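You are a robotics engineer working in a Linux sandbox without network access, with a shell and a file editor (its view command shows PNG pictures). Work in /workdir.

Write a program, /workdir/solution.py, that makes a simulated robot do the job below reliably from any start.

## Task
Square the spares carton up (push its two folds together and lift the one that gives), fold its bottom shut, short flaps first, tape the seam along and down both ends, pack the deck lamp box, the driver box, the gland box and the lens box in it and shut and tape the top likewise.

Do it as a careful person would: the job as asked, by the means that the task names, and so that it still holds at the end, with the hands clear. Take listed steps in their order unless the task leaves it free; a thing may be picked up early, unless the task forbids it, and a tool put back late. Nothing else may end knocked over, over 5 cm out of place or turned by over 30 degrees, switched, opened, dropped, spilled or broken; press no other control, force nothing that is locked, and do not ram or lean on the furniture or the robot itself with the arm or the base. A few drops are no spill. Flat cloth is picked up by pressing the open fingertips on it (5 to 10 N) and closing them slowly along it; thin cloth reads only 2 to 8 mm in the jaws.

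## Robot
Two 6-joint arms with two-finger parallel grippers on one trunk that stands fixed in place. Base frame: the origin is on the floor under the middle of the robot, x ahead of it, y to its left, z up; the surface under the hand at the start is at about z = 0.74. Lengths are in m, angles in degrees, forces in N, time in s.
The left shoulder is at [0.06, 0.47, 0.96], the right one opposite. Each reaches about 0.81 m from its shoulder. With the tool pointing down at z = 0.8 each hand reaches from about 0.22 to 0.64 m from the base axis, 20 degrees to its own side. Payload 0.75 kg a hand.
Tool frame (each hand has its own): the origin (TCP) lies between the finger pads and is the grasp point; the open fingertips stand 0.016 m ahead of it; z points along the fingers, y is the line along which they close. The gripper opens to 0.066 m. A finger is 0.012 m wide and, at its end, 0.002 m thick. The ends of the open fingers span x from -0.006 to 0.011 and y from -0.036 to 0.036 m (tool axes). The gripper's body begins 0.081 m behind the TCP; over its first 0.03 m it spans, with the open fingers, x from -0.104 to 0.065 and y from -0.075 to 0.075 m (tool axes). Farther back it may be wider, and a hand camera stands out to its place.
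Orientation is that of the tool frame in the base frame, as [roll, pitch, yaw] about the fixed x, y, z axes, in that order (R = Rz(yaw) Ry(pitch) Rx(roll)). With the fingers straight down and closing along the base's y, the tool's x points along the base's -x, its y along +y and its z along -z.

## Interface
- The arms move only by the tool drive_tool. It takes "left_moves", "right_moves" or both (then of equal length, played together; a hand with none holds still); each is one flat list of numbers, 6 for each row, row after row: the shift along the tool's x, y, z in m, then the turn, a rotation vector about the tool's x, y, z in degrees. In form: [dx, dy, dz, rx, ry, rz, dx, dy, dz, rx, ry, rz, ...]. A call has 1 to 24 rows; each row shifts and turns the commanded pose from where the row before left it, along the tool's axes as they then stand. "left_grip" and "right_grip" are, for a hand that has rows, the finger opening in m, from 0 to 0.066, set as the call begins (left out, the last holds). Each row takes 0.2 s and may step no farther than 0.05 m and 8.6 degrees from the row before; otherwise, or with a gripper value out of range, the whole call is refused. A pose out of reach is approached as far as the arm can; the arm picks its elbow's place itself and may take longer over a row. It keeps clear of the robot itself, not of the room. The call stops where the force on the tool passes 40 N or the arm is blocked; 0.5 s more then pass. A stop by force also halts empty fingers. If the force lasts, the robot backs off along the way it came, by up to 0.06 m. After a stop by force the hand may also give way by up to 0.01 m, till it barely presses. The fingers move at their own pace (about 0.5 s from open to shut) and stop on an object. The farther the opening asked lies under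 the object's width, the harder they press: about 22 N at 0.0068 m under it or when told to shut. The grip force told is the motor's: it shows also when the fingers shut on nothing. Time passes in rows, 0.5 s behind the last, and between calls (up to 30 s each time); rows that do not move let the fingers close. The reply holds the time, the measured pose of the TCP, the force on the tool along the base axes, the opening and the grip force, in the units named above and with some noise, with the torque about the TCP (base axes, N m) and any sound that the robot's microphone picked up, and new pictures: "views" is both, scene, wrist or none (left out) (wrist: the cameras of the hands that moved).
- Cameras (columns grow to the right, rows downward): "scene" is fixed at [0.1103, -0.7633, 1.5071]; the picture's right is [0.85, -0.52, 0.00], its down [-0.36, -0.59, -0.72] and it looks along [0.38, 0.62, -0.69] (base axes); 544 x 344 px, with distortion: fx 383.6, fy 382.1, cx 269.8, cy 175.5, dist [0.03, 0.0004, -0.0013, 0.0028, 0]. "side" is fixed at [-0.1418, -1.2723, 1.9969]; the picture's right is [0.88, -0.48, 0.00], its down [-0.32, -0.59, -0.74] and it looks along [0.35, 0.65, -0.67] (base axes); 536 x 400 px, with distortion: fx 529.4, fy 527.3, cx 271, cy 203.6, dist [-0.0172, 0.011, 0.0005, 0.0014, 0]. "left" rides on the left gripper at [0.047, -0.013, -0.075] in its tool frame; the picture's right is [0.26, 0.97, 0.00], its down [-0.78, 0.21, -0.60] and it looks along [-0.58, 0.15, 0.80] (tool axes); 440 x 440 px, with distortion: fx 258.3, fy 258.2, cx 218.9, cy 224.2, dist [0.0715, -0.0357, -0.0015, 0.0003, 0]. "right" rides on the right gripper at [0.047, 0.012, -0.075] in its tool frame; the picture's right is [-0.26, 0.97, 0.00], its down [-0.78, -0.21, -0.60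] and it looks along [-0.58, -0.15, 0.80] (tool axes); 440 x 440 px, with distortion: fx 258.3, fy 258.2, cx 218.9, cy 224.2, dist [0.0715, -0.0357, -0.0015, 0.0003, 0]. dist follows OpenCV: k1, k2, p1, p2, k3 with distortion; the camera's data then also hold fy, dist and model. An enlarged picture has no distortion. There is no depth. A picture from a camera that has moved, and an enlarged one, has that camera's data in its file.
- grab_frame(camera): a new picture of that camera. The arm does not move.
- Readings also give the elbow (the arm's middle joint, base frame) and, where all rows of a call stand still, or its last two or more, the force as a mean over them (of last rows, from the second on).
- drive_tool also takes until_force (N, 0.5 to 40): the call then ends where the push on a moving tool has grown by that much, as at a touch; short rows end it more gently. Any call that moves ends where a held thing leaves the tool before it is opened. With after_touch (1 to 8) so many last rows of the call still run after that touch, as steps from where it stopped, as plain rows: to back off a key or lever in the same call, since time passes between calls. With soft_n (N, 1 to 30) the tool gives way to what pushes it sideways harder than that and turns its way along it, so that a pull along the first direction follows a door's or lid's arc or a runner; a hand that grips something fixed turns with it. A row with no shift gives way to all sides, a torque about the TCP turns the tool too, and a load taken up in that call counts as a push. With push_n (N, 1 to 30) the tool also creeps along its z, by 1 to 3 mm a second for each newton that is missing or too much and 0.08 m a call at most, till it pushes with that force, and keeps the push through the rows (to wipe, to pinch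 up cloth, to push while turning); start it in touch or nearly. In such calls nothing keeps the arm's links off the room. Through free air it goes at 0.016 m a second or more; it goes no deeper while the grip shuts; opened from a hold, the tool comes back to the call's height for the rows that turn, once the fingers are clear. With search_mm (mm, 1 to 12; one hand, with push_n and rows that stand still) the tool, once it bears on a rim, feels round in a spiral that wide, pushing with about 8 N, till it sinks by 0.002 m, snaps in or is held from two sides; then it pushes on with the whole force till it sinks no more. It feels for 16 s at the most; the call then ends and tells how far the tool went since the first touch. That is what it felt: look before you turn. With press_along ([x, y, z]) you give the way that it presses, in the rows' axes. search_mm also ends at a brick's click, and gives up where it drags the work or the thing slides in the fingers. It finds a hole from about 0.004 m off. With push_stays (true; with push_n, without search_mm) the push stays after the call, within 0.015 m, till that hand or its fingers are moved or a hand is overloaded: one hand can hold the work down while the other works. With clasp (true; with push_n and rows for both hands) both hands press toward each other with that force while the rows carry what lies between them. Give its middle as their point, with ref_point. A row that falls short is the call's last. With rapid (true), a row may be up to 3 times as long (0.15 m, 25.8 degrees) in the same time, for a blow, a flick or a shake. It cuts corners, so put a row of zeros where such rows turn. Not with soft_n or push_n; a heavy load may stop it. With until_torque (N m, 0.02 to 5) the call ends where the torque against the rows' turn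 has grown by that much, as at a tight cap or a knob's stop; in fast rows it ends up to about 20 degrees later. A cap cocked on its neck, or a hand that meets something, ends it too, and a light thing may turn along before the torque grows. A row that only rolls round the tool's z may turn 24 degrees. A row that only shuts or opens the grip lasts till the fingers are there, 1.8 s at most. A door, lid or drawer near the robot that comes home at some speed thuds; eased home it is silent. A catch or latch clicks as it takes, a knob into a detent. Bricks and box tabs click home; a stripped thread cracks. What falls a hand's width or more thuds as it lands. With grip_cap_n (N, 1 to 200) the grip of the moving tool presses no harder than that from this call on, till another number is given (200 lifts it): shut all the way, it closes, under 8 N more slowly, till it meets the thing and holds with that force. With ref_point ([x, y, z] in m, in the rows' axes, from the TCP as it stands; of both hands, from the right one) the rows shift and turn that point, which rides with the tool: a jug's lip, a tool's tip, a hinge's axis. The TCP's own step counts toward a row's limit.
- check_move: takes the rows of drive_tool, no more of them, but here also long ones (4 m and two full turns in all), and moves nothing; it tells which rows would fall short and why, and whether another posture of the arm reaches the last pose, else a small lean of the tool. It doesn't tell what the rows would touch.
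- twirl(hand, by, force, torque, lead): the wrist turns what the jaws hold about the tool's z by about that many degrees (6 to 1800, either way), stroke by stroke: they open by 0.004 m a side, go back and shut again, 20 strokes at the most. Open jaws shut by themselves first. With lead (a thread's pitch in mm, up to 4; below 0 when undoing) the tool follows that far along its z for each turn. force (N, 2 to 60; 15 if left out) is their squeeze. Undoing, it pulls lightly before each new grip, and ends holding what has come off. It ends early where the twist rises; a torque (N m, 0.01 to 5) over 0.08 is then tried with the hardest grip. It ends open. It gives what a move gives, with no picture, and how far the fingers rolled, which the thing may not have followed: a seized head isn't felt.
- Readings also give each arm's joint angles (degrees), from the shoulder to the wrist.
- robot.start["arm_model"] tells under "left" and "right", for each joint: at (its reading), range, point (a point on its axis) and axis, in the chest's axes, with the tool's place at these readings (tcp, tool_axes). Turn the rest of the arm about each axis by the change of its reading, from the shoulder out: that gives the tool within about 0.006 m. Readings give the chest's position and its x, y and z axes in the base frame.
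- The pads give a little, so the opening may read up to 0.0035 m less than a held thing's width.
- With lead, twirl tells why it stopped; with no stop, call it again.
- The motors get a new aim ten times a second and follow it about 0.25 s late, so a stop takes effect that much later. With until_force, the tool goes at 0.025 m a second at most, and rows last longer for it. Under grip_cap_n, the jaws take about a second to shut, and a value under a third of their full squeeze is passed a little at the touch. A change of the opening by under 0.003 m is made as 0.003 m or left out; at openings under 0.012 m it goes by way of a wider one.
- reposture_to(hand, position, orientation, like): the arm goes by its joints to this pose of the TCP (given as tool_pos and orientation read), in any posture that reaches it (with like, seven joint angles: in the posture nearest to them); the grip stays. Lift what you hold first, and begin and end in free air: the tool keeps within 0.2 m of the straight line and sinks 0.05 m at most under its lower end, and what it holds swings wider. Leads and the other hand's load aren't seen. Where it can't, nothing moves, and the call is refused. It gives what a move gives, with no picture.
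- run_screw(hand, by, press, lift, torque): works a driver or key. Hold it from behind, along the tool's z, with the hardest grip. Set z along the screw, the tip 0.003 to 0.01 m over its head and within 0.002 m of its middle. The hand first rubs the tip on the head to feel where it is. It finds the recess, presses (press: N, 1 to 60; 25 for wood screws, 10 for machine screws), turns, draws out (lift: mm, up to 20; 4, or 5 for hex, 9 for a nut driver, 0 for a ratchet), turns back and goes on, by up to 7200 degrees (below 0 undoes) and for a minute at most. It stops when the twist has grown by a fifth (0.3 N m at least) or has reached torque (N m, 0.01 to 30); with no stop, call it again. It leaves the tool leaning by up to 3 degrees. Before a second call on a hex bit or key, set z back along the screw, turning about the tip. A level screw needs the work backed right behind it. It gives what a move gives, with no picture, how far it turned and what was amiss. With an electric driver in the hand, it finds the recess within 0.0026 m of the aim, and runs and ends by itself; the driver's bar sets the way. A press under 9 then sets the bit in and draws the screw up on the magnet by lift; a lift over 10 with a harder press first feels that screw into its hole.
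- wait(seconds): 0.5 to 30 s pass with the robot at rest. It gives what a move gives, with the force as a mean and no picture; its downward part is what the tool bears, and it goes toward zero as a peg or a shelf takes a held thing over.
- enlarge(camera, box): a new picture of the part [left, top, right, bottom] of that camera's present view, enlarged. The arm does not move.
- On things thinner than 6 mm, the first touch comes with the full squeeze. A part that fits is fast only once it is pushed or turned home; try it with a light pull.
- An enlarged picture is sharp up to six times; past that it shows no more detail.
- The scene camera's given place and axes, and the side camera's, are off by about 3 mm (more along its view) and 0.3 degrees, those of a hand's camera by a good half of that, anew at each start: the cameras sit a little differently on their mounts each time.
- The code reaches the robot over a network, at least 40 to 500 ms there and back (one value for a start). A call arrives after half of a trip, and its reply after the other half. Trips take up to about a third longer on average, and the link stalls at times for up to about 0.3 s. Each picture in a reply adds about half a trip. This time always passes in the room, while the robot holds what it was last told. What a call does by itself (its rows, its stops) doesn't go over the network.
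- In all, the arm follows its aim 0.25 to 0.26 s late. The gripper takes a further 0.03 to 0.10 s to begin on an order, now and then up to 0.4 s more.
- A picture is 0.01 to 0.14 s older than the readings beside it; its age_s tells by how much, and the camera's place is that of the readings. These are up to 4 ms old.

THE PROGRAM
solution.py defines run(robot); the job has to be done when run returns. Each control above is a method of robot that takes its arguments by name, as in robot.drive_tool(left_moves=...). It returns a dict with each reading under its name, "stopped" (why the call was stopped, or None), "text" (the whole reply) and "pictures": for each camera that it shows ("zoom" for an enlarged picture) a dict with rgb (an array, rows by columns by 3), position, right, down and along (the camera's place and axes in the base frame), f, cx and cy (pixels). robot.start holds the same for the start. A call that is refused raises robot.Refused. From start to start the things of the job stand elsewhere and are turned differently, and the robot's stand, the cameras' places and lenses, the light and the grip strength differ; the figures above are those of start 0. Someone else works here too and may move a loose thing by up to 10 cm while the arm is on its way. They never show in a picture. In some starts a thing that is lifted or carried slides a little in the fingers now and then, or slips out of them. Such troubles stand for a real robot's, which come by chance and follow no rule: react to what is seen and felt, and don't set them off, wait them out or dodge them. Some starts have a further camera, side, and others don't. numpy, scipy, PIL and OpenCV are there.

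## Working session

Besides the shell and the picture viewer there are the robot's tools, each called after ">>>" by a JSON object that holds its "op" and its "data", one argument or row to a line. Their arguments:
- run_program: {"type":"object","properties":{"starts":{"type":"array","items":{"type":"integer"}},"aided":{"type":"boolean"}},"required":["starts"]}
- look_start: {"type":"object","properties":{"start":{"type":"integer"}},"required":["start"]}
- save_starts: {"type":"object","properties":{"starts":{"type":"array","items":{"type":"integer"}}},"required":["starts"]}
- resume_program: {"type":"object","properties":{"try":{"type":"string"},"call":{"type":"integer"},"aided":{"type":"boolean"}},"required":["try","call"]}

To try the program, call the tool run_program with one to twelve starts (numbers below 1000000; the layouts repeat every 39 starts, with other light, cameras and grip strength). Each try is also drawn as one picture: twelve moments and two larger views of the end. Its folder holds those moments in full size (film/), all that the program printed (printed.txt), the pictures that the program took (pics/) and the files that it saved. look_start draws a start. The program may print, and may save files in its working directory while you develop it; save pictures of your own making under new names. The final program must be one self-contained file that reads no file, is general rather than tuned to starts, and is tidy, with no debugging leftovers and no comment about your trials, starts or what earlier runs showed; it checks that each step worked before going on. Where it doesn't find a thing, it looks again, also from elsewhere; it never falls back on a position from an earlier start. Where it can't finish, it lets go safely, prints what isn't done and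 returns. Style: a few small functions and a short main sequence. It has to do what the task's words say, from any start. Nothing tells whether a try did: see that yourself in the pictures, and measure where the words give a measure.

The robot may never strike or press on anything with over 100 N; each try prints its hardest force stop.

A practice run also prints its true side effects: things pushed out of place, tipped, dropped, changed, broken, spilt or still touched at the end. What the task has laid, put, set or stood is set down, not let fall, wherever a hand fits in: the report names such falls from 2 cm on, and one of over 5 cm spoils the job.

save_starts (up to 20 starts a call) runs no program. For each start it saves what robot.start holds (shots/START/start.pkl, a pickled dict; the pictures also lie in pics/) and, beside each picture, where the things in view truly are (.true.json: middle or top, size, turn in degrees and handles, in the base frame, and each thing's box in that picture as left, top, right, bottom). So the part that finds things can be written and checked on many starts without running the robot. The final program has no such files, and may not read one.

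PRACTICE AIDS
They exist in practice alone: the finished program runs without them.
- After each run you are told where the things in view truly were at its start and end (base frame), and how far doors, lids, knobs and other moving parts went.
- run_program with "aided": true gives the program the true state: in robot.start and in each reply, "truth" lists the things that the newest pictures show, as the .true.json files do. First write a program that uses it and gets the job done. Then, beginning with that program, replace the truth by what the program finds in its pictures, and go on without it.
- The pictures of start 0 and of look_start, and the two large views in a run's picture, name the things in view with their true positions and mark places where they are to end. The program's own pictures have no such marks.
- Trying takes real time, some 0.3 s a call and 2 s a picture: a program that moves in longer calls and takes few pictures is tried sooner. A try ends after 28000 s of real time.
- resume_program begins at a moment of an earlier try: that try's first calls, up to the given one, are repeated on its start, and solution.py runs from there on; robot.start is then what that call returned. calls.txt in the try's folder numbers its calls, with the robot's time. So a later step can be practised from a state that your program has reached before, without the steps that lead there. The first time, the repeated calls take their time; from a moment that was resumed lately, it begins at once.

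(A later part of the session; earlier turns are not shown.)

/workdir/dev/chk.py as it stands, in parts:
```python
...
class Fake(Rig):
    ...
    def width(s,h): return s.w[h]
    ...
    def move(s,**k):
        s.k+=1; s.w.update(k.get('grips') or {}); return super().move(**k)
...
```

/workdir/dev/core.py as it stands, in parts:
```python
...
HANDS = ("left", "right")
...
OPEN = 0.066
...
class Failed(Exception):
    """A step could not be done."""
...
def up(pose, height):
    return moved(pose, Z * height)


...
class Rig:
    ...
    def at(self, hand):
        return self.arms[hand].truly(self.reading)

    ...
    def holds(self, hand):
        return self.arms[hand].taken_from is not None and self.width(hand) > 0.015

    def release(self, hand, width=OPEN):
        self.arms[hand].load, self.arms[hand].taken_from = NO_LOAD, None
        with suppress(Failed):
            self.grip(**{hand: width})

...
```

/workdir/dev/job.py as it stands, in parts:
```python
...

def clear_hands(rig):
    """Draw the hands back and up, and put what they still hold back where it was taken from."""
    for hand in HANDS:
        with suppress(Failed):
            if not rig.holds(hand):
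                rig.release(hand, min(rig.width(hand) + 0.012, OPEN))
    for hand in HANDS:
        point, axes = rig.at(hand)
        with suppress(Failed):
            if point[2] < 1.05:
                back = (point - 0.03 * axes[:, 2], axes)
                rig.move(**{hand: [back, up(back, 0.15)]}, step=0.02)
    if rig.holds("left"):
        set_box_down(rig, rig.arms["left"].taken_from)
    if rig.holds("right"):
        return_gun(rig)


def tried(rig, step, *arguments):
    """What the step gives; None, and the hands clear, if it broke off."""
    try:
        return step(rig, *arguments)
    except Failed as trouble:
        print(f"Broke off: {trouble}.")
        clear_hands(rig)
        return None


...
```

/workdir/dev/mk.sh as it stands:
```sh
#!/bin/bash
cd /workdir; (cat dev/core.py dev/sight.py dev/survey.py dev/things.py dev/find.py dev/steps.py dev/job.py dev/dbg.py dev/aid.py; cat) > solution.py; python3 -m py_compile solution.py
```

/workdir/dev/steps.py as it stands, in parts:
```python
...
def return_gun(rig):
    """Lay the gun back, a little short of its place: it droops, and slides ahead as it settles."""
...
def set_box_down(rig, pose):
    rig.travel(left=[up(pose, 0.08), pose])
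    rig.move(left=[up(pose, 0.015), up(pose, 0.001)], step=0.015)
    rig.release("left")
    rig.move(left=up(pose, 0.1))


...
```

```bash
cd /workdir; python3 - <<'E'
s=open('dev/job.py').read()
a=s.index('def clear_hands'); b=s.index('def tried')
s=s[:a]+'''def draw_back(rig):
    """Loosen the empty hands, and take both back and up."""
    for hand in HANDS:
        if not rig.holds(hand):
            rig.release(hand, min(rig.width(hand) + 0.012, OPEN))
    for hand in HANDS:
        point, axes = rig.at(hand)
        with suppress(Failed):
            if point[2] < 1.05:
                back = (point - 0.03 * axes[:, 2], axes)
                rig.move(**{hand: [back, up(back, 0.15)]}, step=0.02)


def clear_hands(rig):
    """Draw the hands back, and put what they still hold where it was taken from."""
    for _ in range(3):
        draw_back(rig)
        with suppress(Failed):
            if rig.holds("left"):
                set_box_down(rig, rig.arms["left"].taken_from)
            if rig.holds("right"):
                return_gun(rig)
            return
    raise Failed("what a hand holds couldn't be put back")


'''+s[b:]
open('dev/job.py','w').write(s)
E
(echo "def run(robot): stages(robot,*ALL)") | dev/mk.sh; nproc
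```

```text
2
```

>>> {"op": "run_program", "data": {
  "starts": [0,13,14,40,41,42,44,45,47,48],
  "aided": true
}}

```text
start 0: the program ran to its end; ended at 482 s after 283 calls; force stops 0; side effects: none; picture: runs/078_start0/film.png
truly, at the start (base frame, m): spares carton middle [0.434, -0.234, 0.742], turned -100.0 degrees; deck lamp box middle [0.365, -0.034, 0.761], turned -167.0 degrees; spares carton inside top [0.39, -0.227, 0.818], turned -100.0 degrees; driver box middle [0.467, -0.026, 0.755], turned -89.0 degrees; gland box middle [0.399, 0.186, 0.756], turned -107.0 degrees; lens box middle [0.571, 0.065, 0.753], turned -167.0 degrees; spares carton left bottom flap middle [0.356, -0.185, 0.748], turned to 0.0 degrees (shut 90.0, open 0.0); spares carton front bottom flap middle [0.346, -0.219, 0.742], turned to 0.0 degrees (shut 90.0, open 0.0); spares carton left wall middle [0.439, -0.2, 0.748], turned to 2.0 degrees (shut 90.0, open 0.0); spares carton back bottom flap middle [0.321, -0.367, 0.751], turned to 0.0 degrees (shut 90.0, open 0.0); spares carton back wall middle [0.409, -0.382, 0.751], turned to 178.0 degrees (shut 90.0, open 0.0); spares carton right bottom flap middle [0.319, -0.402, 0.744], turned to -0.0 degrees (shut 90.0, open 0.0); spares carton left top flap middle [0.523, -0.214, 0.748], turned to 0.0 degrees (shut 90.0, open 0.0); spares carton front top flap middle [0.521, -0.249, 0.742], turned to 0.0 degrees (shut 90.0, open 0.0); spares carton right wall middle [0.403, -0.417, 0.744], turned to 2.0 degrees (shut 90.0, open 0.0); spares carton back top flap middle [0.496, -0.397, 0.751], turned to 0.0 degrees (shut 90.0, open 0.0)
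truly, at the end (base frame, m): spares carton middle [0.282, -0.139, 0.866], turned -62.0 degrees; deck lamp box middle [0.457, 0.291, 0.761], turned -179.0 degrees; spares carton inside top [0.349, -0.103, 0.911], turned -62.0 degrees; driver box middle [0.377, 0.294, 0.755], turned -90.0 degrees; gland box middle [0.299, 0.292, 0.756], turned -180.0 degrees; lens box middle [0.539, 0.296, 0.753], turned 90.0 degrees; spares carton left bottom flap middle [0.315, -0.038, 0.915], turned to 87.4 degrees (shut 90.0, open 0.0); spares carton left wall middle [0.297, -0.005, 0.866], turned to 89.4 degrees (shut 90.0, open 0.0); spares carton front bottom flap middle [0.308, -0.125, 0.941], turned to 50.7 degrees (shut 90.0, open 0.0); spares carton back bottom flap middle [0.391, -0.082, 0.94], turned to 52.5 degrees (shut 90.0, open 0.0); spares carton back wall middle [0.418, -0.068, 0.866], turned to 90.6 degrees (shut 90.0, open 0.0); spares carton left top flap middle [0.297, -0.005, 0.782], turned to 0.0 degrees (shut 90.0, open 0.0); spares carton right bottom flap middle [0.385, -0.168, 0.915], turned to 87.5 degrees (shut 90.0, open 0.0)
truly, parts that move: spares carton left bottom flap turns from 90 (shut) to 0 (open) degrees: 0 at the start, -10.1 to 144 on the way, 87.4 at the end; spares carton front bottom flap turns from 90 (shut) to 0 (open) degrees: 0 at the start, 0 to 87 on the way, 50.7 at the end; spares carton left wall turns from 90 (shut) to 0 (open) degrees: 2 at the start, 2 to 135 on the way, 89.4 at the end; spares carton back bottom flap turns from 90 (shut) to 0 (open) degrees: 0 at the start, 0 to 90.3 on the way, 52.5 at the end; spares carton back wall turns from 90 (shut) to 0 (open) degrees: 178 at the start, 45 to 178 on the way, 90.6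 at the end; spares carton right bottom flap turns from 90 (shut) to 0 (open) degrees: -0 at the start, -12.7 to 141.2 on the way, 87.5 at the end; spares carton left top flap turns from 90 (shut) to 0 (open) degrees: 0 at the start, 0 to 0 on the way, 0 at the end; spares carton front top flap turns from 90 (shut) to 0 (open) degrees: 0 at the start, 0 to 1.4 on the way, 1.4 at the end
Broke off: a move was cut short (stopped (right hand): the held thing left the tool; the commanded pose is now the measured one).
Broke off: the tape gun wasn't found.
Broke off: a thing is no longer where it was seen.
Broke off: the tape gun wasn't found.
Broke off: the tape gun wasn't found.

start 13: the program ran to its end; ended at 964 s after 520 calls; force stops 0; side effects: none; picture: runs/078_start13/film.png
truly, at the start (base frame, m): spares carton middle [0.454, -0.168, 0.742], turned -104.0 degrees; deck lamp box middle [0.461, 0.046, 0.761], turned 52.0 degrees; spares carton inside top [0.411, -0.157, 0.818], turned -104.0 degrees; driver box middle [0.535, 0.142, 0.755], turned 24.0 degrees; gland box middle [0.43, 0.14, 0.756], turned -88.0 degrees; lens box middle [0.658, 0.187, 0.753], turned -123.0 degrees; spares carton back bottom flap middle [0.331, -0.291, 0.751], turned to 0.0 degrees (shut 90.0, open 0.0); spares carton back wall middle [0.417, -0.313, 0.751], turned to 178.0 degrees (shut 90.0, open 0.0); spares carton front bottom flap middle [0.368, -0.146, 0.742], turned to 0.0 degrees (shut 90.0, open 0.0); spares carton right wall middle [0.408, -0.347, 0.744], turned to 2.0 degrees (shut 90.0, open 0.0); spares carton left bottom flap middle [0.381, -0.113, 0.748], turned to 0.0 degrees (shut 90.0, open 0.0); spares carton left wall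 middle [0.463, -0.134, 0.748], turned to 2.0 degrees (shut 90.0, open 0.0); spares carton back top flap middle [0.503, -0.335, 0.751], turned to 0.0 degrees (shut 90.0, open 0.0); spares carton right top flap middle [0.49, -0.368, 0.744], turned to -0.0 degrees (shut 90.0, open 0.0); spares carton front top flap middle [0.54, -0.19, 0.742], turned to 0.0 degrees (shut 90.0, open 0.0); spares carton left top flap middle [0.545, -0.155, 0.748], turned to 0.0 degrees (shut 90.0, open 0.0)
truly, at the end (base frame, m): spares carton middle [0.455, -0.059, 0.792], turned -60.0 degrees; deck lamp box middle [0.414, -0.055, 0.767], turned 28.0 degrees; spares carton inside top [0.389, -0.097, 0.748], turned -60.0 degrees; driver box middle [0.431, -0.11, 0.762], turned 31.0 degrees; gland box middle [0.353, -0.098, 0.762], turned 121.0 degrees; lens box middle [0.375, -0.018, 0.76], turned -151.0 degrees; spares carton left top flap middle [0.352, -0.034, 0.839], turned to 90.0 degrees (shut 90.0, open 0.0); spares carton left wall middle [0.333, -0.002, 0.792], turned to 89.5 degrees (shut 90.0, open 0.0); spares carton front top flap middle [0.422, -0.078, 0.843], turned to 90.3 degrees (shut 90.0, open 0.0); spares carton back top flap middle [0.356, -0.118, 0.843], turned to 89.9 degrees (shut 90.0, open 0.0); spares carton left bottom flap middle [0.352, -0.034, 0.745], turned to 89.7 degrees (shut 90.0, open 0.0); red tape gun middle [0.507, -0.53, 0.769], turned 9.0 degrees; spares carton back wall middle [0.323, -0.137, 0.792], turned to 90.5 degrees (shut 90.0, open 0.0); spares carton right top flap middle [0.426, -0.162, 0.839], turned to 90.0 degrees (shut 90.0, open 0.0); spares carton front bottom flap middle [0.422, -0.078, 0.742], turned to 90.0 degrees (shut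 90.0, open 0.0); spares carton back bottom flap middle [0.356, -0.118, 0.742], turned to 90.0 degrees (shut 90.0, open 0.0)
truly, parts that move: spares carton back bottom flap turns from 90 (shut) to 0 (open) degrees: 0 at the start, 0 to 90.3 on the way, 90 at the end; spares carton back wall turns from 90 (shut) to 0 (open) degrees: 178 at the start, 45 to 178 on the way, 90.5 at the end; spares carton front bottom flap turns from 90 (shut) to 0 (open) degrees: 0 at the start, 0 to 90.3 on the way, 90 at the end; spares carton right wall turns from 90 (shut) to 0 (open) degrees: 2 at the start, 2 to 135 on the way, 89.5 at the end; spares carton left bottom flap turns from 90 (shut) to 0 (open) degrees: 0 at the start, -11.1 to 143.8 on the way, 89.7 at the end; spares carton left wall turns from 90 (shut) to 0 (open) degrees: 2 at the start, 2 to 135 on the way, 89.5 at the end; spares carton back top flap turns from 90 (shut) to 0 (open) degrees: 0 at the start, 0 to 90.3 on the way, 89.9 at the end; spares carton right top flap turns from 90 (shut) to 0 (open) degrees: -0 at the start, -10.9 to 145.3 on the way, 90 at the end
Broke off: a move was cut short (stopped in row 10 (right hand): the held thing left the tool; the commanded pose is now the measured one).
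Broke off: a move was cut short (stopped in row 6 (left hand): the held thing left the tool; the commanded pose is now the measured one).

start 14: the program ran to its end; ended at 479 s after 256 calls; force stops 0; side effects: none; picture: runs/078_start14/film.png
truly, at the start (base frame, m): spares carton middle [0.386, -0.14, 0.742], turned -53.0 degrees; deck lamp box middle [0.598, 0.063, 0.761], turned 60.0 degrees; spares carton inside top [0.35, -0.166, 0.818], turned -53.0 degrees; driver box middle [0.596, -0.051, 0.755], turned -23.0 degrees; gland box middle [0.398, 0.214, 0.756], turned 122.0 degrees; lens box middle [0.497, 0.059, 0.753], turned 24.0 degrees; spares carton back wall middle [0.475, -0.26, 0.751], turned to 178.0 degrees (shut 90.0, open 0.0); spares carton back bottom flap middle [0.404, -0.313, 0.751], turned to 0.0 degrees (shut 90.0, open 0.0); spares carton front bottom flap middle [0.315, -0.192, 0.742], turned to 0.0 degrees (shut 90.0, open 0.0); spares carton left wall middle [0.365, -0.111, 0.748], turned to 2.0 degrees (shut 90.0, open 0.0); spares carton left bottom flap middle [0.297, -0.162, 0.748], turned to 0.0 degrees (shut 90.0, open 0.0); spares carton right bottom flap middle [0.428, -0.339, 0.744], turned to -0.0 degrees (shut 90.0, open 0.0); spares carton back top flap middle [0.547, -0.207, 0.751], turned to 0.0 degrees (shut 90.0, open 0.0); spares carton front top flap middle [0.457, -0.087, 0.742], turned to 0.0 degrees (shut 90.0, open 0.0); spares carton left top flap middle [0.433, -0.061, 0.748], turned to 0.0 degrees (shut 90.0, open 0.0); red tape gun middle [0.52, -0.571, 0.769], turned 31.0 degrees
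truly, at the end (base frame, m): spares carton middle [0.279, -0.131, 0.866], turned -64.0 degrees; deck lamp box middle [0.379, 0.28, 0.761], turned 1.0 degrees; spares carton inside top [0.348, -0.097, 0.911], turned -64.0 degrees; driver box middle [0.54, 0.284, 0.755], turned -89.0 degrees; gland box middle [0.298, 0.28, 0.756], turned 0.0 degrees; lens box middle [0.459, 0.281, 0.753], turned -89.0 degrees; spares carton right bottom flap middle [0.38, -0.164, 0.915], turned to 87.5 degrees (shut 90.0, open 0.0); spares carton right wall middle [0.397, -0.198, 0.866], turned to 89.5 degrees (shut 90.0, open 0.0); red tape gun middle [0.479, -0.319, 0.827], turned -153.0 degrees; spares carton back bottom flap middle [0.39, -0.078, 0.94], turned to 52.5 degrees (shut 90.0, open 0.0); spares carton front bottom flap middle [0.305, -0.117, 0.941], turned to 51.4 degrees (shut 90.0, open 0.0); spares carton right top flap middle [0.396, -0.198, 0.782], turned to 1.0 degrees (shut 90.0, open 0.0); spares carton back wall middle [0.417, -0.064, 0.866], turned to 90.5 degrees (shut 90.0, open 0.0); spares carton left bottom flap middle [0.316, -0.031, 0.915], turned to 87.4 degrees (shut 90.0, open 0.0); spares carton left wall middle [0.299, 0.003, 0.866], turned to 89.5 degrees (shut 90.0, open 0.0); spares carton back top flap middle [0.417, -0.064, 0.778], turned to 0.4 degrees (shut 90.0, open 0.0)
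truly, parts that move: spares carton back wall turns from 90 (shut) to 0 (open) degrees: 178 at the start, 45 to 178 on the way, 90.5 at the end; spares carton back bottom flap turns from 90 (shut) to 0 (open) degrees: 0 at the start, 0 to 90.3 on the way, 52.5 at the end; spares carton front bottom flap turns from 90 (shut) to 0 (open) degrees: 0 at the start, 0 to 88.7 on the way, 51.4 at the end; spares carton left wall turns from 90 (shut) to 0 (open) degrees: 2 at the start, 2 to 135 on the way, 89.5 at the end; spares carton left bottom flap turns from 90 (shut) to 0 (open) degrees: 0 at the start, -11.8 to 143.2 on the way, 87.4 at the end; spares carton right bottom flap turns from 90 (shut) to 0 (open) degrees: -0 at the start, -11.6 to 145.2 on the way, 87.5 at the end; spares carton back top flap turns from 90 (shut) to 0 (open) degrees: 0 at the start, -0.1 to 1.4 on the way, 0.4 at the end; spares carton front top flap turns from 90 (shut) to 0 (open) degrees: 0 at the start, -0.3 to 1 on the way, 1 at the end
Broke off: a move was cut short (stopped (right hand): the held thing left the tool; the commanded pose is now the measured one).
Broke off: a thing is no longer where it was seen.
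Broke off: a thing is no longer where it was seen.
Broke off: a thing is no longer where it was seen.
Broke off: a thing is no longer where it was seen.

start 40: the program ran to its end; ended at 984 s after 485 calls; force stops 0; side effects: none; picture: runs/078_start40/film.png
truly, at the start (base frame, m): deck lamp box middle [0.549, 0.063, 0.761], turned -144.0 degrees; spares carton inside top [0.345, -0.256, 0.818], turned -105.0 degrees; driver box middle [0.302, -0.028, 0.755], turned -78.0 degrees; gland box middle [0.535, -0.132, 0.756], turned 13.0 degrees; lens box middle [0.433, 0.011, 0.753], turned 122.0 degrees; spares carton back top flap middle [0.435, -0.435, 0.751], turned to 0.0 degrees (shut 90.0, open 0.0); spares carton back wall middle [0.349, -0.412, 0.751], turned to 178.0 degrees (shut 90.0, open 0.0); spares carton right top flap middle [0.422, -0.468, 0.744], turned to -0.0 degrees (shut 90.0, open 0.0); spares carton right wall middle [0.34, -0.446, 0.744], turned to 2.0 degrees (shut 90.0, open 0.0); spares carton front top flap middle [0.474, -0.291, 0.742], turned to 0.0 degrees (shut 90.0, open 0.0); spares carton back bottom flap middle [0.263, -0.389, 0.751], turned to 0.0 degrees (shut 90.0, open 0.0); spares carton left top flap middle [0.479, -0.256, 0.748], turned to 0.0 degrees (shut 90.0, open 0.0); spares carton left wall middle [0.397, -0.234, 0.748], turned to 2.0 degrees (shut 90.0, open 0.0); spares carton right bottom flap middle [0.258, -0.424, 0.744], turned to -0.0 degrees (shut 90.0, open 0.0); spares carton front bottom flap middle [0.302, -0.244, 0.742], turned to 0.0 degrees (shut 90.0, open 0.0); spares carton left bottom flap middle [0.315, -0.212, 0.748], turned to 0.0 degrees (shut 90.0, open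 0.0)
truly, at the end (base frame, m): spares carton middle [0.385, -0.076, 0.792], turned -70.0 degrees; deck lamp box middle [0.344, -0.063, 0.767], turned -162.0 degrees; spares carton inside top [0.313, -0.103, 0.748], turned -70.0 degrees; driver box middle [0.355, -0.128, 0.762], turned 19.0 degrees; gland box middle [0.278, -0.093, 0.762], turned -69.0 degrees; lens box middle [0.314, -0.018, 0.76], turned -161.0 degrees; spares carton left top flap middle [0.287, -0.034, 0.839], turned to 90.0 degrees (shut 90.0, open 0.0); spares carton left wall middle [0.274, 0.002, 0.792], turned to 89.8 degrees (shut 90.0, open 0.0); red tape gun middle [0.373, -0.671, 0.769], turned 15.0 degrees; spares carton front top flap middle [0.349, -0.09, 0.843], turned to 90.3 degrees (shut 90.0, open 0.0); spares carton back top flap middle [0.277, -0.117, 0.843], turned to 90.0 degrees (shut 90.0, open 0.0); spares carton left bottom flap middle [0.287, -0.034, 0.745], turned to 89.7 degrees (shut 90.0, open 0.0); spares carton back wall middle [0.241, -0.13, 0.792], turned to 90.1 degrees (shut 90.0, open 0.0); spares carton right top flap middle [0.339, -0.172, 0.839], turned to 90.0 degrees (shut 90.0, open 0.0); spares carton front bottom flap middle [0.349, -0.09, 0.742], turned to 90.0 degrees (shut 90.0, open 0.0); spares carton back bottom flap middle [0.277, -0.117, 0.742], turned to 90.0 degrees (shut 90.0, open 0.0)
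truly, parts that move: spares carton back top flap turns from 90 (shut) to 0 (open) degrees: 0 at the start, -0.9 to 90.3 on the way, 90 at the end; spares carton back wall turns from 90 (shut) to 0 (open) degrees: 178 at the start, 45 to 178 on the way, 90.1 at the end; spares carton right top flap turns from 90 (shut) to 0 (open) degrees: -0 at the start, -10.9 to 144.4 on the way, 90 at the end; spares carton right wall turns from 90 (shut) to 0 (open) degrees: 2 at the start, 2 to 135 on the way, 89.8 at the end; spares carton front top flap turns from 90 (shut) to 0 (open) degrees: 0 at the start, -1.1 to 90.3 on the way, 90.3 at the end; spares carton back bottom flap turns from 90 (shut) to 0 (open) degrees: 0 at the start, 0 to 90.3 on the way, 90 at the end; spares carton left top flap turns from 90 (shut) to 0 (open) degrees: 0 at the start, -10.8 to 137.3 on the way, 90 at the end; spares carton left wall turns from 90 (shut) to 0 (open) degrees: 2 at the start, 2 to 135 on the way, 89.8 at the end

start 41: the program ran to its end; ended at 204 s after 128 calls; force stops 0; side effects: none; picture: runs/078_start41/film.png
truly, at the start (base frame, m): spares carton middle [0.383, -0.282, 0.742], turned -68.0 degrees; deck lamp box middle [0.45, 0.023, 0.761], turned 146.0 degrees; spares carton inside top [0.342, -0.298, 0.818], turned -68.0 degrees; driver box middle [0.353, -0.036, 0.755], turned -75.0 degrees; gland box middle [0.305, 0.084, 0.756], turned -141.0 degrees; lens box middle [0.535, -0.02, 0.753], turned 97.0 degrees; spares carton left bottom flap middle [0.291, -0.281, 0.748], turned to 0.0 degrees (shut 90.0, open 0.0); spares carton front bottom flap middle [0.301, -0.315, 0.742], turned to 0.0 degrees (shut 90.0, open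 0.0); spares carton left wall middle [0.37, -0.249, 0.748], turned to 2.0 degrees (shut 90.0, open 0.0); spares carton back bottom flap middle [0.357, -0.454, 0.751], turned to 0.0 degrees (shut 90.0, open 0.0); spares carton back wall middle [0.439, -0.421, 0.751], turned to 178.0 degrees (shut 90.0, open 0.0); spares carton left top flap middle [0.449, -0.217, 0.748], turned to 0.0 degrees (shut 90.0, open 0.0); spares carton front top flap middle [0.466, -0.249, 0.742], turned to 0.0 degrees (shut 90.0, open 0.0); spares carton back top flap middle [0.522, -0.388, 0.751], turned to 0.0 degrees (shut 90.0, open 0.0); leaflet middle [0.728, -0.28, 0.873], turned -88.0 degrees
truly, at the end (base frame, m): spares carton middle [0.383, -0.282, 0.742], turned -68.0 degrees; deck lamp box middle [0.367, 0.286, 0.761], turned 89.0 degrees; spares carton inside top [0.342, -0.298, 0.818], turned -68.0 degrees; driver box middle [0.353, -0.036, 0.755], turned -75.0 degrees; gland box middle [0.288, 0.29, 0.756], turned 180.0 degrees; lens box middle [0.535, -0.02, 0.753], turned 97.0 degrees; spares carton left top flap middle [0.449, -0.217, 0.748], turned to 0.0 degrees (shut 90.0, open 0.0); spares carton front top flap middle [0.466, -0.249, 0.742], turned to 0.0 degrees (shut 90.0, open 0.0); spares carton left bottom flap middle [0.291, -0.281, 0.748], turned to 0.0 degrees (shut 90.0, open 0.0); spares carton front bottom flap middle [0.301, -0.315, 0.742], turned to 0.0 degrees (shut 90.0, open 0.0); spares carton back bottom flap middle [0.357, -0.454, 0.751], turned to 0.0 degrees (shut 90.0, open 0.0); spares carton left wall middle [0.37, -0.249, 0.748], turned to 2.0 degrees (shut 90.0, open 0.0); spares carton back wall middle [0.439, -0.421, 0.751], turned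 to 178.0 degrees (shut 90.0, open 0.0)
truly, parts that move: spares carton left bottom flap turns from 90 (shut) to 0 (open) degrees: 0 at the start, 0 to 0 on the way, 0 at the end; spares carton front bottom flap turns from 90 (shut) to 0 (open) degrees: 0 at the start, 0 to 0 on the way, 0 at the end; spares carton left wall turns from 90 (shut) to 0 (open) degrees: 2 at the start, 2 to 2 on the way, 2 at the end; spares carton back bottom flap turns from 90 (shut) to 0 (open) degrees: 0 at the start, 0 to 0 on the way, 0 at the end; spares carton back wall turns from 90 (shut) to 0 (open) degrees: 178 at the start, 178 to 178 on the way, 178 at the end; spares carton left top flap turns from 90 (shut) to 0 (open) degrees: 0 at the start, 0 to 0 on the way, 0 at the end; spares carton front top flap turns from 90 (shut) to 0 (open) degrees: 0 at the start, 0 to 0 on the way, 0 at the end; spares carton back top flap turns from 90 (shut) to 0 (open) degrees: 0 at the start, 0 to 0 on the way, 0 at the end
Broke off: the fingers missed the gland box.
Broke off: a thing is no longer where it was seen.
Broke off: a thing is no longer where it was seen.
Broke off: a thing is no longer where it was seen.
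Broke off: a thing is no longer where it was seen.
Broke off: a thing is no longer where it was seen.
Broke off: a thing is no longer where it was seen.
Broke off: a thing is no longer where it was seen.
Broke off: a thing is no longer where it was seen.
Broke off: a thing is no longer where it was seen.

start 42: the program ran to its end; ended at 1007 s after 541 calls; force stops 0; side effects: wj box lenses was dropped, not set down; lens box was let fall 8 cm into its place; picture: runs/078_start42/film.png
truly, at the start (base frame, m): spares carton middle [0.326, -0.15, 0.742], turned -110.0 degrees; deck lamp box middle [0.342, 0.136, 0.761], turned -125.0 degrees; spares carton inside top [0.284, -0.135, 0.818], turned -110.0 degrees; driver box middle [0.29, 0.246, 0.755], turned -64.0 degrees; gland box middle [0.298, 0.038, 0.756], turned 63.0 degrees; lens box middle [0.494, 0.1, 0.753], turned 69.0 degrees; spares carton left wall middle [0.338, -0.117, 0.748], turned to 2.0 degrees (shut 90.0, open 0.0); spares carton left bottom flap middle [0.258, -0.088, 0.748], turned to 0.0 degrees (shut 90.0, open 0.0); spares carton left top flap middle [0.418, -0.146, 0.748], turned to 0.0 degrees (shut 90.0, open 0.0); spares carton front bottom flap middle [0.243, -0.119, 0.742], turned to 0.0 degrees (shut 90.0, open 0.0); spares carton front top flap middle [0.41, -0.18, 0.742], turned to 0.0 degrees (shut 90.0, open 0.0); spares carton back wall middle [0.275, -0.291, 0.751], turned to 178.0 degrees (shut 90.0, open 0.0); spares carton back bottom flap middle [0.191, -0.26, 0.751], turned to 0.0 degrees (shut 90.0, open 0.0); spares carton back top flap middle [0.358, -0.321, 0.751], turned to 0.0 degrees (shut 90.0, open 0.0); spares carton right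 wall middle [0.263, -0.324, 0.744], turned to 2.0 degrees (shut 90.0, open 0.0); spares carton right top flap middle [0.343, -0.353, 0.744], turned to -0.0 degrees (shut 90.0, open 0.0)
truly, at the end (base frame, m): spares carton middle [0.407, 0.046, 0.792], turned -81.0 degrees; deck lamp box middle [0.366, 0.066, 0.767], turned -174.0 degrees; spares carton inside top [0.331, 0.034, 0.748], turned -81.0 degrees; driver box middle [0.367, 0.002, 0.762], turned 9.0 degrees; gland box middle [0.295, 0.051, 0.762], turned -81.0 degrees; lens box middle [0.423, 0.272, 0.753], turned 84.0 degrees; spares carton left top flap middle [0.313, 0.145, 0.877], turned to -1.2 degrees (shut 90.0, open 0.0); spares carton right top flap middle [0.35, -0.078, 0.877], turned to -1.5 degrees (shut 90.0, open 0.0); spares carton back top flap middle [0.256, 0.021, 0.881], turned to 0.7 degrees (shut 90.0, open 0.0); spares carton left wall middle [0.313, 0.144, 0.792], turned to 89.9 degrees (shut 90.0, open 0.0); spares carton right wall middle [0.35, -0.077, 0.792], turned to 89.9 degrees (shut 90.0, open 0.0); spares carton front top flap middle [0.407, 0.046, 0.881], turned to -0.2 degrees (shut 90.0, open 0.0); spares carton back wall middle [0.256, 0.021, 0.792], turned to 90.1 degrees (shut 90.0, open 0.0); spares carton left bottom flap middle [0.319, 0.106, 0.745], turned to 89.7 degrees (shut 90.0, open 0.0); spares carton right bottom flap middle [0.343, -0.039, 0.745], turned to 89.7 degrees (shut 90.0, open 0.0); spares carton back bottom flap middle [0.293, 0.027, 0.742], turned to 90.0 degrees (shut 90.0, open 0.0)
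truly, parts that move: spares carton left wall turns from 90 (shut) to 0 (open) degrees: 2 at the start, 2 to 135 on the way, 89.9 at the end; spares carton left bottom flap turns from 90 (shut) to 0 (open) degrees: 0 at the start, -10.6 to 140.6 on the way, 89.7 at the end; spares carton left top flap turns from 90 (shut) to 0 (open) degrees: 0 at the start, -10.6 to 0 on the way, -1.2 at the end; spares carton front bottom flap turns from 90 (shut) to 0 (open) degrees: 0 at the start, 0 to 90.3 on the way, 90 at the end; spares carton front top flap turns from 90 (shut) to 0 (open) degrees: 0 at the start, -0.5 to 1 on the way, -0.2 at the end; spares carton back wall turns from 90 (shut) to 0 (open) degrees: 178 at the start, 45 to 178 on the way, 90.1 at the end; spares carton back bottom flap turns from 90 (shut) to 0 (open) degrees: 0 at the start, 0 to 90.3 on the way, 90 at the end; spares carton back top flap turns from 90 (shut) to 0 (open) degrees: 0 at the start, -0.3 to 1.9 on the way, 0.7 at the end
Broke off: a move was cut short (stopped in row 3 (left hand): the held thing left the tool; the commanded pose is now the measured one).
Broke off: a thing is no longer where it was seen.
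Broke off: a thing is no longer where it was seen.
Broke off: a thing is no longer where it was seen.
Broke off: a thing is no longer where it was seen.
Broke off: a thing is no longer where it was seen.
Broke off: a thing is no longer where it was seen.
Broke off: a thing is no longer where it was seen.
Broke off: a thing is no longer where it was seen.
Broke off: a thing is no longer where it was seen.
Broke off: a thing is no longer where it was seen.
Broke off: a thing is no longer where it was seen.
Broke off: a thing is no longer where it was seen.
Broke off: a thing is no longer where it was seen.
Broke off: a thing is no longer where it was seen.
Broke off: a thing is no longer where it was seen.
Broke off: a thing is no longer where it was seen.
Broke off: a thing is no longer where it was seen.
Broke off: a thing is no longer where it was seen.
Broke off: a move was cut short (stopped in row 7 (left hand): the held thing left the tool; the commanded pose is now the measured one).
Broke off: a thing is no longer where it was seen.
Broke off: a thing is no longer where it was seen.
Broke off: a thing is no longer where it was seen.

start 44: the program ran to its end; ended at 210 s after 107 calls; force stops 0; side effects: none; picture: runs/078_start44/film.png
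truly, at the start (base frame, m): deck lamp box middle [0.478, -0.049, 0.761], turned -92.0 degrees; spares carton inside top [0.325, -0.31, 0.818], turned -101.0 degrees; driver box middle [0.442, -0.151, 0.755], turned -166.0 degrees; gland box middle [0.44, 0.108, 0.756], turned -46.0 degrees; lens box middle [0.565, 0.036, 0.753], turned 77.0 degrees; spares carton left wall middle [0.376, -0.284, 0.748], turned to 2.0 degrees (shut 90.0, open 0.0); spares carton left top flap middle [0.459, -0.301, 0.748], turned to 0.0 degrees (shut 90.0, open 0.0); spares carton back wall middle [0.339, -0.466, 0.751], turned to 178.0 degrees (shut 90.0, open 0.0); spares carton front top flap middle [0.456, -0.336, 0.742], turned to 0.0 degrees (shut 90.0, open 0.0); spares carton left bottom flap middle [0.293, -0.267, 0.748], turned to 0.0 degrees (shut 90.0, open 0.0); spares carton front bottom flap middle [0.282, -0.301, 0.742], turned to 0.0 degrees (shut 90.0, open 0.0); spares carton back top flap middle [0.426, -0.483, 0.751], turned to 0.0 degrees (shut 90.0, open 0.0); spares carton back bottom flap middle [0.252, -0.448, 0.751], turned to 0.0 degrees (shut 90.0, open 0.0); spares carton right wall middle [0.332, -0.5, 0.744], turned to 2.0 degrees (shut 90.0, open 0.0); spares carton right top flap middle [0.415, -0.517, 0.744], turned to -0.0 degrees (shut 90.0, open 0.0); spares carton right bottom flap middle [0.249, -0.483, 0.744], turned to -0.0 degrees (shut 90.0, open 0.0)
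truly, at the end (base frame, m): spares carton middle [0.369, -0.319, 0.742], turned -101.0 degrees; deck lamp box middle [0.478, -0.049, 0.761], turned -92.0 degrees; spares carton inside top [0.325, -0.31, 0.818], turned -101.0 degrees; driver box middle [0.442, -0.151, 0.755], turned -166.0 degrees; gland box middle [0.279, 0.292, 0.756], turned -180.0 degrees; lens box middle [0.565, 0.036, 0.753], turned 77.0 degrees; spares carton left wall middle [0.376, -0.284, 0.748], turned to 2.0 degrees (shut 90.0, open 0.0); spares carton left top flap middle [0.459, -0.301, 0.748], turned to 0.0 degrees (shut 90.0, open 0.0); spares carton left bottom flap middle [0.293, -0.267, 0.748], turned to 0.0 degrees (shut 90.0, open 0.0); spares carton front top flap middle [0.456, -0.336, 0.742], turned to 0.0 degrees (shut 90.0, open 0.0); spares carton front bottom flap middle [0.282, -0.301, 0.742], turned to 0.0 degrees (shut 90.0, open 0.0); spares carton back wall middle [0.339, -0.466, 0.751], turned to 178.0 degrees (shut 90.0, open 0.0); spares carton back bottom flap middle [0.252, -0.448, 0.751], turned to 0.0 degrees (shut 90.0, open 0.0)
truly, parts that move: spares carton left wall turns from 90 (shut) to 0 (open) degrees: 2 at the start, 2 to 2 on the way, 2 at the end; spares carton left top flap turns from 90 (shut) to 0 (open) degrees: 0 at the start, 0 to 0 on the way, 0 at the end; spares carton back wall turns from 90 (shut) to 0 (open) degrees: 178 at the start, 178 to 178 on the way, 178 at the end; spares carton front top flap turns from 90 (shut) to 0 (open) degrees: 0 at the start, 0 to 0 on the way, 0 at the end; spares carton left bottom flap turns from 90 (shut) to 0 (open) degrees: 0 at the start, 0 to 0 on the way, 0 at the end; spares carton front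 bottom flap turns from 90 (shut) to 0 (open) degrees: 0 at the start, 0 to 0 on the way, 0 at the end; spares carton back top flap turns from 90 (shut) to 0 (open) degrees: 0 at the start, 0 to 0 on the way, 0 at the end; spares carton back bottom flap turns from 90 (shut) to 0 (open) degrees: 0 at the start, 0 to 0 on the way, 0 at the end
Broke off: a thing is no longer where it was seen.
Broke off: a thing is no longer where it was seen.
Broke off: a thing is no longer where it was seen.
Broke off: a thing is no longer where it was seen.
Broke off: a thing is no longer where it was seen.
Broke off: a thing is no longer where it was seen.
Broke off: a thing is no longer where it was seen.
Broke off: a thing is no longer where it was seen.
Broke off: a thing is no longer where it was seen.
Broke off: a thing is no longer where it was seen.

start 45: the program ran to its end; ended at 446 s after 231 calls; force stops 1, the hardest at 46 N; side effects: none; picture: runs/078_start45/film.png
truly, at the start (base frame, m): spares carton middle [0.38, -0.175, 0.742], turned -90.0 degrees; deck lamp box middle [0.443, -0.001, 0.761], turned 144.0 degrees; spares carton inside top [0.335, -0.175, 0.818], turned -90.0 degrees; driver box middle [0.422, 0.196, 0.755], turned -140.0 degrees; gland box middle [0.288, 0.141, 0.756], turned 118.0 degrees; lens box middle [0.574, -0.011, 0.753], turned -84.0 degrees; spares carton back wall middle [0.38, -0.325, 0.751], turned to 178.0 degrees (shut 90.0, open 0.0); spares carton back bottom flap middle [0.291, -0.325, 0.751], turned to 0.0 degrees (shut 90.0, open 0.0); spares carton front bottom flap middle [0.291, -0.175, 0.742], turned to 0.0 degrees (shut 90.0, open 0.0); spares carton left wall middle [0.38, -0.14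, 0.748], turned to 2.0 degrees (shut 90.0, open 0.0); spares carton left bottom flap middle [0.295, -0.14, 0.748], turned to 0.0 degrees (shut 90.0, open 0.0); spares carton right wall middle [0.38, -0.36, 0.744], turned to 2.0 degrees (shut 90.0, open 0.0); spares carton right bottom flap middle [0.295, -0.36, 0.744], turned to -0.0 degrees (shut 90.0, open 0.0); spares carton back top flap middle [0.469, -0.325, 0.751], turned to 0.0 degrees (shut 90.0, open 0.0); spares carton front top flap middle [0.469, -0.175, 0.742], turned to 0.0 degrees (shut 90.0, open 0.0); spares carton left top flap middle [0.465, -0.14, 0.748], turned to 0.0 degrees (shut 90.0, open 0.0)
truly, at the end (base frame, m): spares carton middle [0.254, -0.152, 0.866], turned -65.0 degrees; deck lamp box middle [0.501, 0.28, 0.761], turned 90.0 degrees; spares carton inside top [0.324, -0.119, 0.911], turned -65.0 degrees; driver box middle [0.423, 0.252, 0.755], turned -137.0 degrees; gland box middle [0.291, 0.281, 0.756], turned 0.0 degrees; lens box middle [0.586, 0.283, 0.753], turned -90.0 degrees; spares carton left bottom flap middle [0.293, -0.053, 0.915], turned to 87.6 degrees (shut 90.0, open 0.0); spares carton left wall middle [0.277, -0.019, 0.866], turned to 89.2 degrees (shut 90.0, open 0.0); spares carton front bottom flap middle [0.281, -0.139, 0.941], turned to 51.5 degrees (shut 90.0, open 0.0); spares carton back bottom flap middle [0.367, -0.101, 0.94], turned to 52.7 degrees (shut 90.0, open 0.0); red tape gun middle [0.42, -0.559, 0.789], turned 91.0 degrees; spares carton back wall middle [0.394, -0.088, 0.866], turned to 90.8 degrees (shut 90.0, open 0.0); spares carton left top flap middle [0.277, -0.019, 0.782], turned to 0.0 degrees (shut 90.0, open 0.0); spares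 carton right bottom flap middle [0.356, -0.186, 0.915], turned to 87.8 degrees (shut 90.0, open 0.0)
truly, parts that move: spares carton back wall turns from 90 (shut) to 0 (open) degrees: 178 at the start, 45 to 178 on the way, 90.8 at the end; spares carton back bottom flap turns from 90 (shut) to 0 (open) degrees: 0 at the start, 0 to 90.3 on the way, 52.7 at the end; spares carton front bottom flap turns from 90 (shut) to 0 (open) degrees: 0 at the start, 0 to 88.6 on the way, 51.5 at the end; spares carton left wall turns from 90 (shut) to 0 (open) degrees: 2 at the start, 2 to 135 on the way, 89.2 at the end; spares carton left bottom flap turns from 90 (shut) to 0 (open) degrees: 0 at the start, -12.1 to 143.2 on the way, 87.6 at the end; spares carton right wall turns from 90 (shut) to 0 (open) degrees: 2 at the start, 2 to 135 on the way, 89.2 at the end; spares carton right bottom flap turns from 90 (shut) to 0 (open) degrees: -0 at the start, -12.5 to 147.8 on the way, 87.8 at the end; spares carton back top flap turns from 90 (shut) to 0 (open) degrees: 0 at the start, -0.7 to 1.8 on the way, 0.7 at the end
Broke off: a move was cut short (stopped in row 1 (left hand): the force on the tool passed its limit at 46 N (the readings are from after the stop); the commanded pose is now the measured one).
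Broke off: a move was cut short (stopped in row 6 (right hand): the held thing left the tool; the commanded pose is now the measured one).
Broke off: a move was cut short (stopped (right hand): the held thing left the tool; the commanded pose is now the measured one).
Broke off: a place is out of the right arm's reach.
Broke off: a place is out of the right arm's reach.
Broke off: a place is out of the right arm's reach.

start 47: the program ran to its end; ended at 324 s after 197 calls; force stops 0; side effects: none; picture: runs/078_start47/film.png
truly, at the start (base frame, m): spares carton middle [0.359, -0.234, 0.742], turned -80.0 degrees; deck lamp box middle [0.307, -0.06, 0.761], turned 63.0 degrees; spares carton inside top [0.315, -0.242, 0.818], turned -80.0 degrees; driver box middle [0.352, 0.079, 0.755], turned 83.0 degrees; gland box middle [0.272, 0.138, 0.756], turned 100.0 degrees; lens box middle [0.503, 0.079, 0.753], turned 14.0 degrees; spares carton back wall middle [0.386, -0.381, 0.751], turned to 178.0 degrees (shut 90.0, open 0.0); spares carton back top flap middle [0.473, -0.365, 0.751], turned to 0.0 degrees (shut 90.0, open 0.0); spares carton right wall middle [0.392, -0.416, 0.744], turned to 2.0 degrees (shut 90.0, open 0.0); spares carton right top flap middle [0.476, -0.401, 0.744], turned to -0.0 degrees (shut 90.0, open 0.0); red tape gun middle [0.4, -0.581, 0.769], turned 30.0 degrees; spares carton back bottom flap middle [0.299, -0.397, 0.751], turned to 0.0 degrees (shut 90.0, open 0.0); spares carton right bottom flap middle [0.309, -0.431, 0.744], turned to -0.0 degrees (shut 90.0, open 0.0); leaflet middle [0.687, -0.292, 0.873], turned -87.0 degrees; spares carton front top flap middle [0.447, -0.218, 0.742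], turned to 0.0 degrees (shut 90.0, open 0.0); spares carton left wall middle [0.353, -0.199, 0.748], turned to 2.0 degrees (shut 90.0, open 0.0)
truly, at the end (base frame, m): spares carton middle [0.358, -0.171, 0.866], turned -37.0 degrees; deck lamp box middle [0.527, 0.281, 0.761], turned 0.0 degrees; spares carton inside top [0.404, -0.11, 0.911], turned -37.0 degrees; driver box middle [0.448, 0.282, 0.755], turned 89.0 degrees; gland box middle [0.287, 0.283, 0.756], turned 0.0 degrees; lens box middle [0.367, 0.284, 0.753], turned -90.0 degrees; spares carton front bottom flap middle [0.361, -0.166, 0.955], turned to 8.9 degrees (shut 90.0, open 0.0); spares carton left bottom flap middle [0.347, -0.068, 0.915], turned to 87.5 degrees (shut 90.0, open 0.0); spares carton left wall middle [0.317, -0.044, 0.866], turned to 87.4 degrees (shut 90.0, open 0.0); spares carton back bottom flap middle [0.44, -0.072, 0.946], turned to 40.8 degrees (shut 90.0, open 0.0); spares carton left top flap middle [0.317, -0.044, 0.782], turned to 0.0 degrees (shut 90.0, open 0.0); spares carton right bottom flap middle [0.466, -0.155, 0.914], turned to 88.5 degrees (shut 90.0, open 0.0); spares carton back wall middle [0.455, -0.052, 0.866], turned to 92.6 degrees (shut 90.0, open 0.0); spares carton front top flap middle [0.358, -0.171, 0.778], turned to -0.2 degrees (shut 90.0, open 0.0); spares carton right wall middle [0.496, -0.179, 0.866], turned to 87.4 degrees (shut 90.0, open 0.0); spares carton back top flap middle [0.455, -0.053, 0.778], turned to 1.1 degrees (shut 90.0, open 0.0)
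truly, parts that move: spares carton back wall turns from 90 (shut) to 0 (open) degrees: 178 at the start, 45 to 178 on the way, 92.6 at the end; spares carton back top flap turns from 90 (shut) to 0 (open) degrees: 0 at the start, -0.5 to 6.5 on the way, 1.1 at the end; spares carton right wall turns from 90 (shut) to 0 (open) degrees: 2 at the start, 2 to 135 on the way, 87.4 at the end; spares carton right top flap turns from 90 (shut) to 0 (open) degrees: -0 at the start, -0 to -0 on the way, -0 at the end; spares carton back bottom flap turns from 90 (shut) to 0 (open) degrees: 0 at the start, 0 to 71.8 on the way, 40.8 at the end; spares carton right bottom flap turns from 90 (shut) to 0 (open) degrees: -0 at the start, -13 to 147.7 on the way, 88.5 at the end; spares carton front top flap turns from 90 (shut) to 0 (open) degrees: 0 at the start, -0.6 to 0.9 on the way, -0.2 at the end; spares carton left wall turns from 90 (shut) to 0 (open) degrees: 2 at the start, 2 to 135 on the way, 87.4 at the end
Broke off: a place is out of the right arm's reach.
Broke off: a place is out of the right arm's reach.
Broke off: a place is out of the right arm's reach.
Broke off: a place is out of the right arm's reach.
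Broke off: a place is out of the right arm's reach.

start 48: the program ran to its end; ended at 790 s after 452 calls; force stops 0; side effects: none; picture: runs/078_start48/film.png
truly, at the start (base frame, m): spares carton middle [0.317, -0.207, 0.742], turned -78.0 degrees; deck lamp box middle [0.46, 0.006, 0.761], turned -98.0 degrees; spares carton inside top [0.273, -0.217, 0.818], turned -78.0 degrees; driver box middle [0.599, 0.103, 0.755], turned -34.0 degrees; gland box middle [0.374, 0.185, 0.756], turned 172.0 degrees; lens box middle [0.307, -0.018, 0.753], turned -149.0 degrees; spares carton left wall middle [0.309, -0.173, 0.748], turned to 2.0 degrees (shut 90.0, open 0.0); spares carton back wall middle [0.349, -0.354, 0.751], turned to 178.0 degrees (shut 90.0, open 0.0); spares carton left top flap middle [0.392, -0.155, 0.748], turned to 0.0 degrees (shut 90.0, open 0.0); spares carton front top flap middle [0.404, -0.188, 0.742], turned to 0.0 degrees (shut 90.0, open 0.0); spares carton left bottom flap middle [0.226, -0.191, 0.748], turned to 0.0 degrees (shut 90.0, open 0.0); spares carton front bottom flap middle [0.23, -0.227, 0.742], turned to 0.0 degrees (shut 90.0, open 0.0); spares carton back top flap middle [0.436, -0.335, 0.751], turned to 0.0 degrees (shut 90.0, open 0.0); spares carton back bottom flap middle [0.262, -0.373, 0.751], turned to 0.0 degrees (shut 90.0, open 0.0); spares carton right wall middle [0.357, -0.388, 0.744], turned to 2.0 degrees (shut 90.0, open 0.0); spares carton right top flap middle [0.44, -0.37, 0.744], turned to -0.0 degrees (shut 90.0, open 0.0)
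truly, at the end (base frame, m): spares carton middle [0.394, -0.082, 0.792], turned -67.0 degrees; deck lamp box middle [0.35, -0.074, 0.767], turned -158.0 degrees; spares carton inside top [0.324, -0.112, 0.748], turned -67.0 degrees; driver box middle [0.367, -0.135, 0.762], turned 22.0 degrees; gland box middle [0.285, -0.105, 0.762], turned 114.0 degrees; lens box middle [0.32, -0.03, 0.76], turned 22.0 degrees; spares carton left top flap middle [0.295, -0.045, 0.839], turned to 90.0 degrees (shut 90.0, open 0.0); spares carton left wall middle [0.28, -0.01, 0.792], turned to 89.6 degrees (shut 90.0, open 0.0); spares carton front top flap middle [0.359, -0.097, 0.843], turned to 90.3 degrees (shut 90.0, open 0.0); spares carton back top flap middle [0.288, -0.128, 0.843], turned to 90.0 degrees (shut 90.0, open 0.0); spares carton left bottom flap middle [0.295, -0.045, 0.745], turned to 89.7 degrees (shut 90.0, open 0.0); spares carton back wall middle [0.253, -0.144, 0.792], turned to 90.4 degrees (shut 90.0, open 0.0); red tape gun middle [0.502, -0.67, 0.769], turned -14.0 degrees; spares carton front bottom flap middle [0.359, -0.097, 0.742], turned to 90.0 degrees (shut 90.0, open 0.0); spares carton back bottom flap middle [0.288, -0.128, 0.742], turned to 90.0 degrees (shut 90.0, open 0.0)
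truly, parts that move: spares carton left wall turns from 90 (shut) to 0 (open) degrees: 2 at the start, 2 to 135 on the way, 89.6 at the end; spares carton back wall turns from 90 (shut) to 0 (open) degrees: 178 at the start, 45 to 178 on the way, 90.4 at the end; spares carton left top flap turns from 90 (shut) to 0 (open) degrees: 0 at the start, -10.9 to 140.9 on the way, 90 at the end; spares carton front top flap turns from 90 (shut) to 0 (open) degrees: 0 at the start, -0.9 to 90.3 on the way, 90.3 at the end; spares carton left bottom flap turns from 90 (shut) to 0 (open) degrees: 0 at the start, -11.7 to 144.2 on the way, 89.7 at the end; spares carton front bottom flap turns from 90 (shut) to 0 (open) degrees: 0 at the start, 0 to 90.3 on the way, 90 at the end; spares carton back top flap turns from 90 (shut) to 0 (open) degrees: 0 at the start, -1.3 to 90.3 on the way, 90 at the end; spares carton back bottom flap turns from 90 (shut) to 0 (open) degrees: 0 at the start, 0 to 90.3 on the way, 90 at the end
Broke off: a move was cut short (stopped in row 1 (right hand): the arm was blocked; the commanded pose is now the measured one).
```

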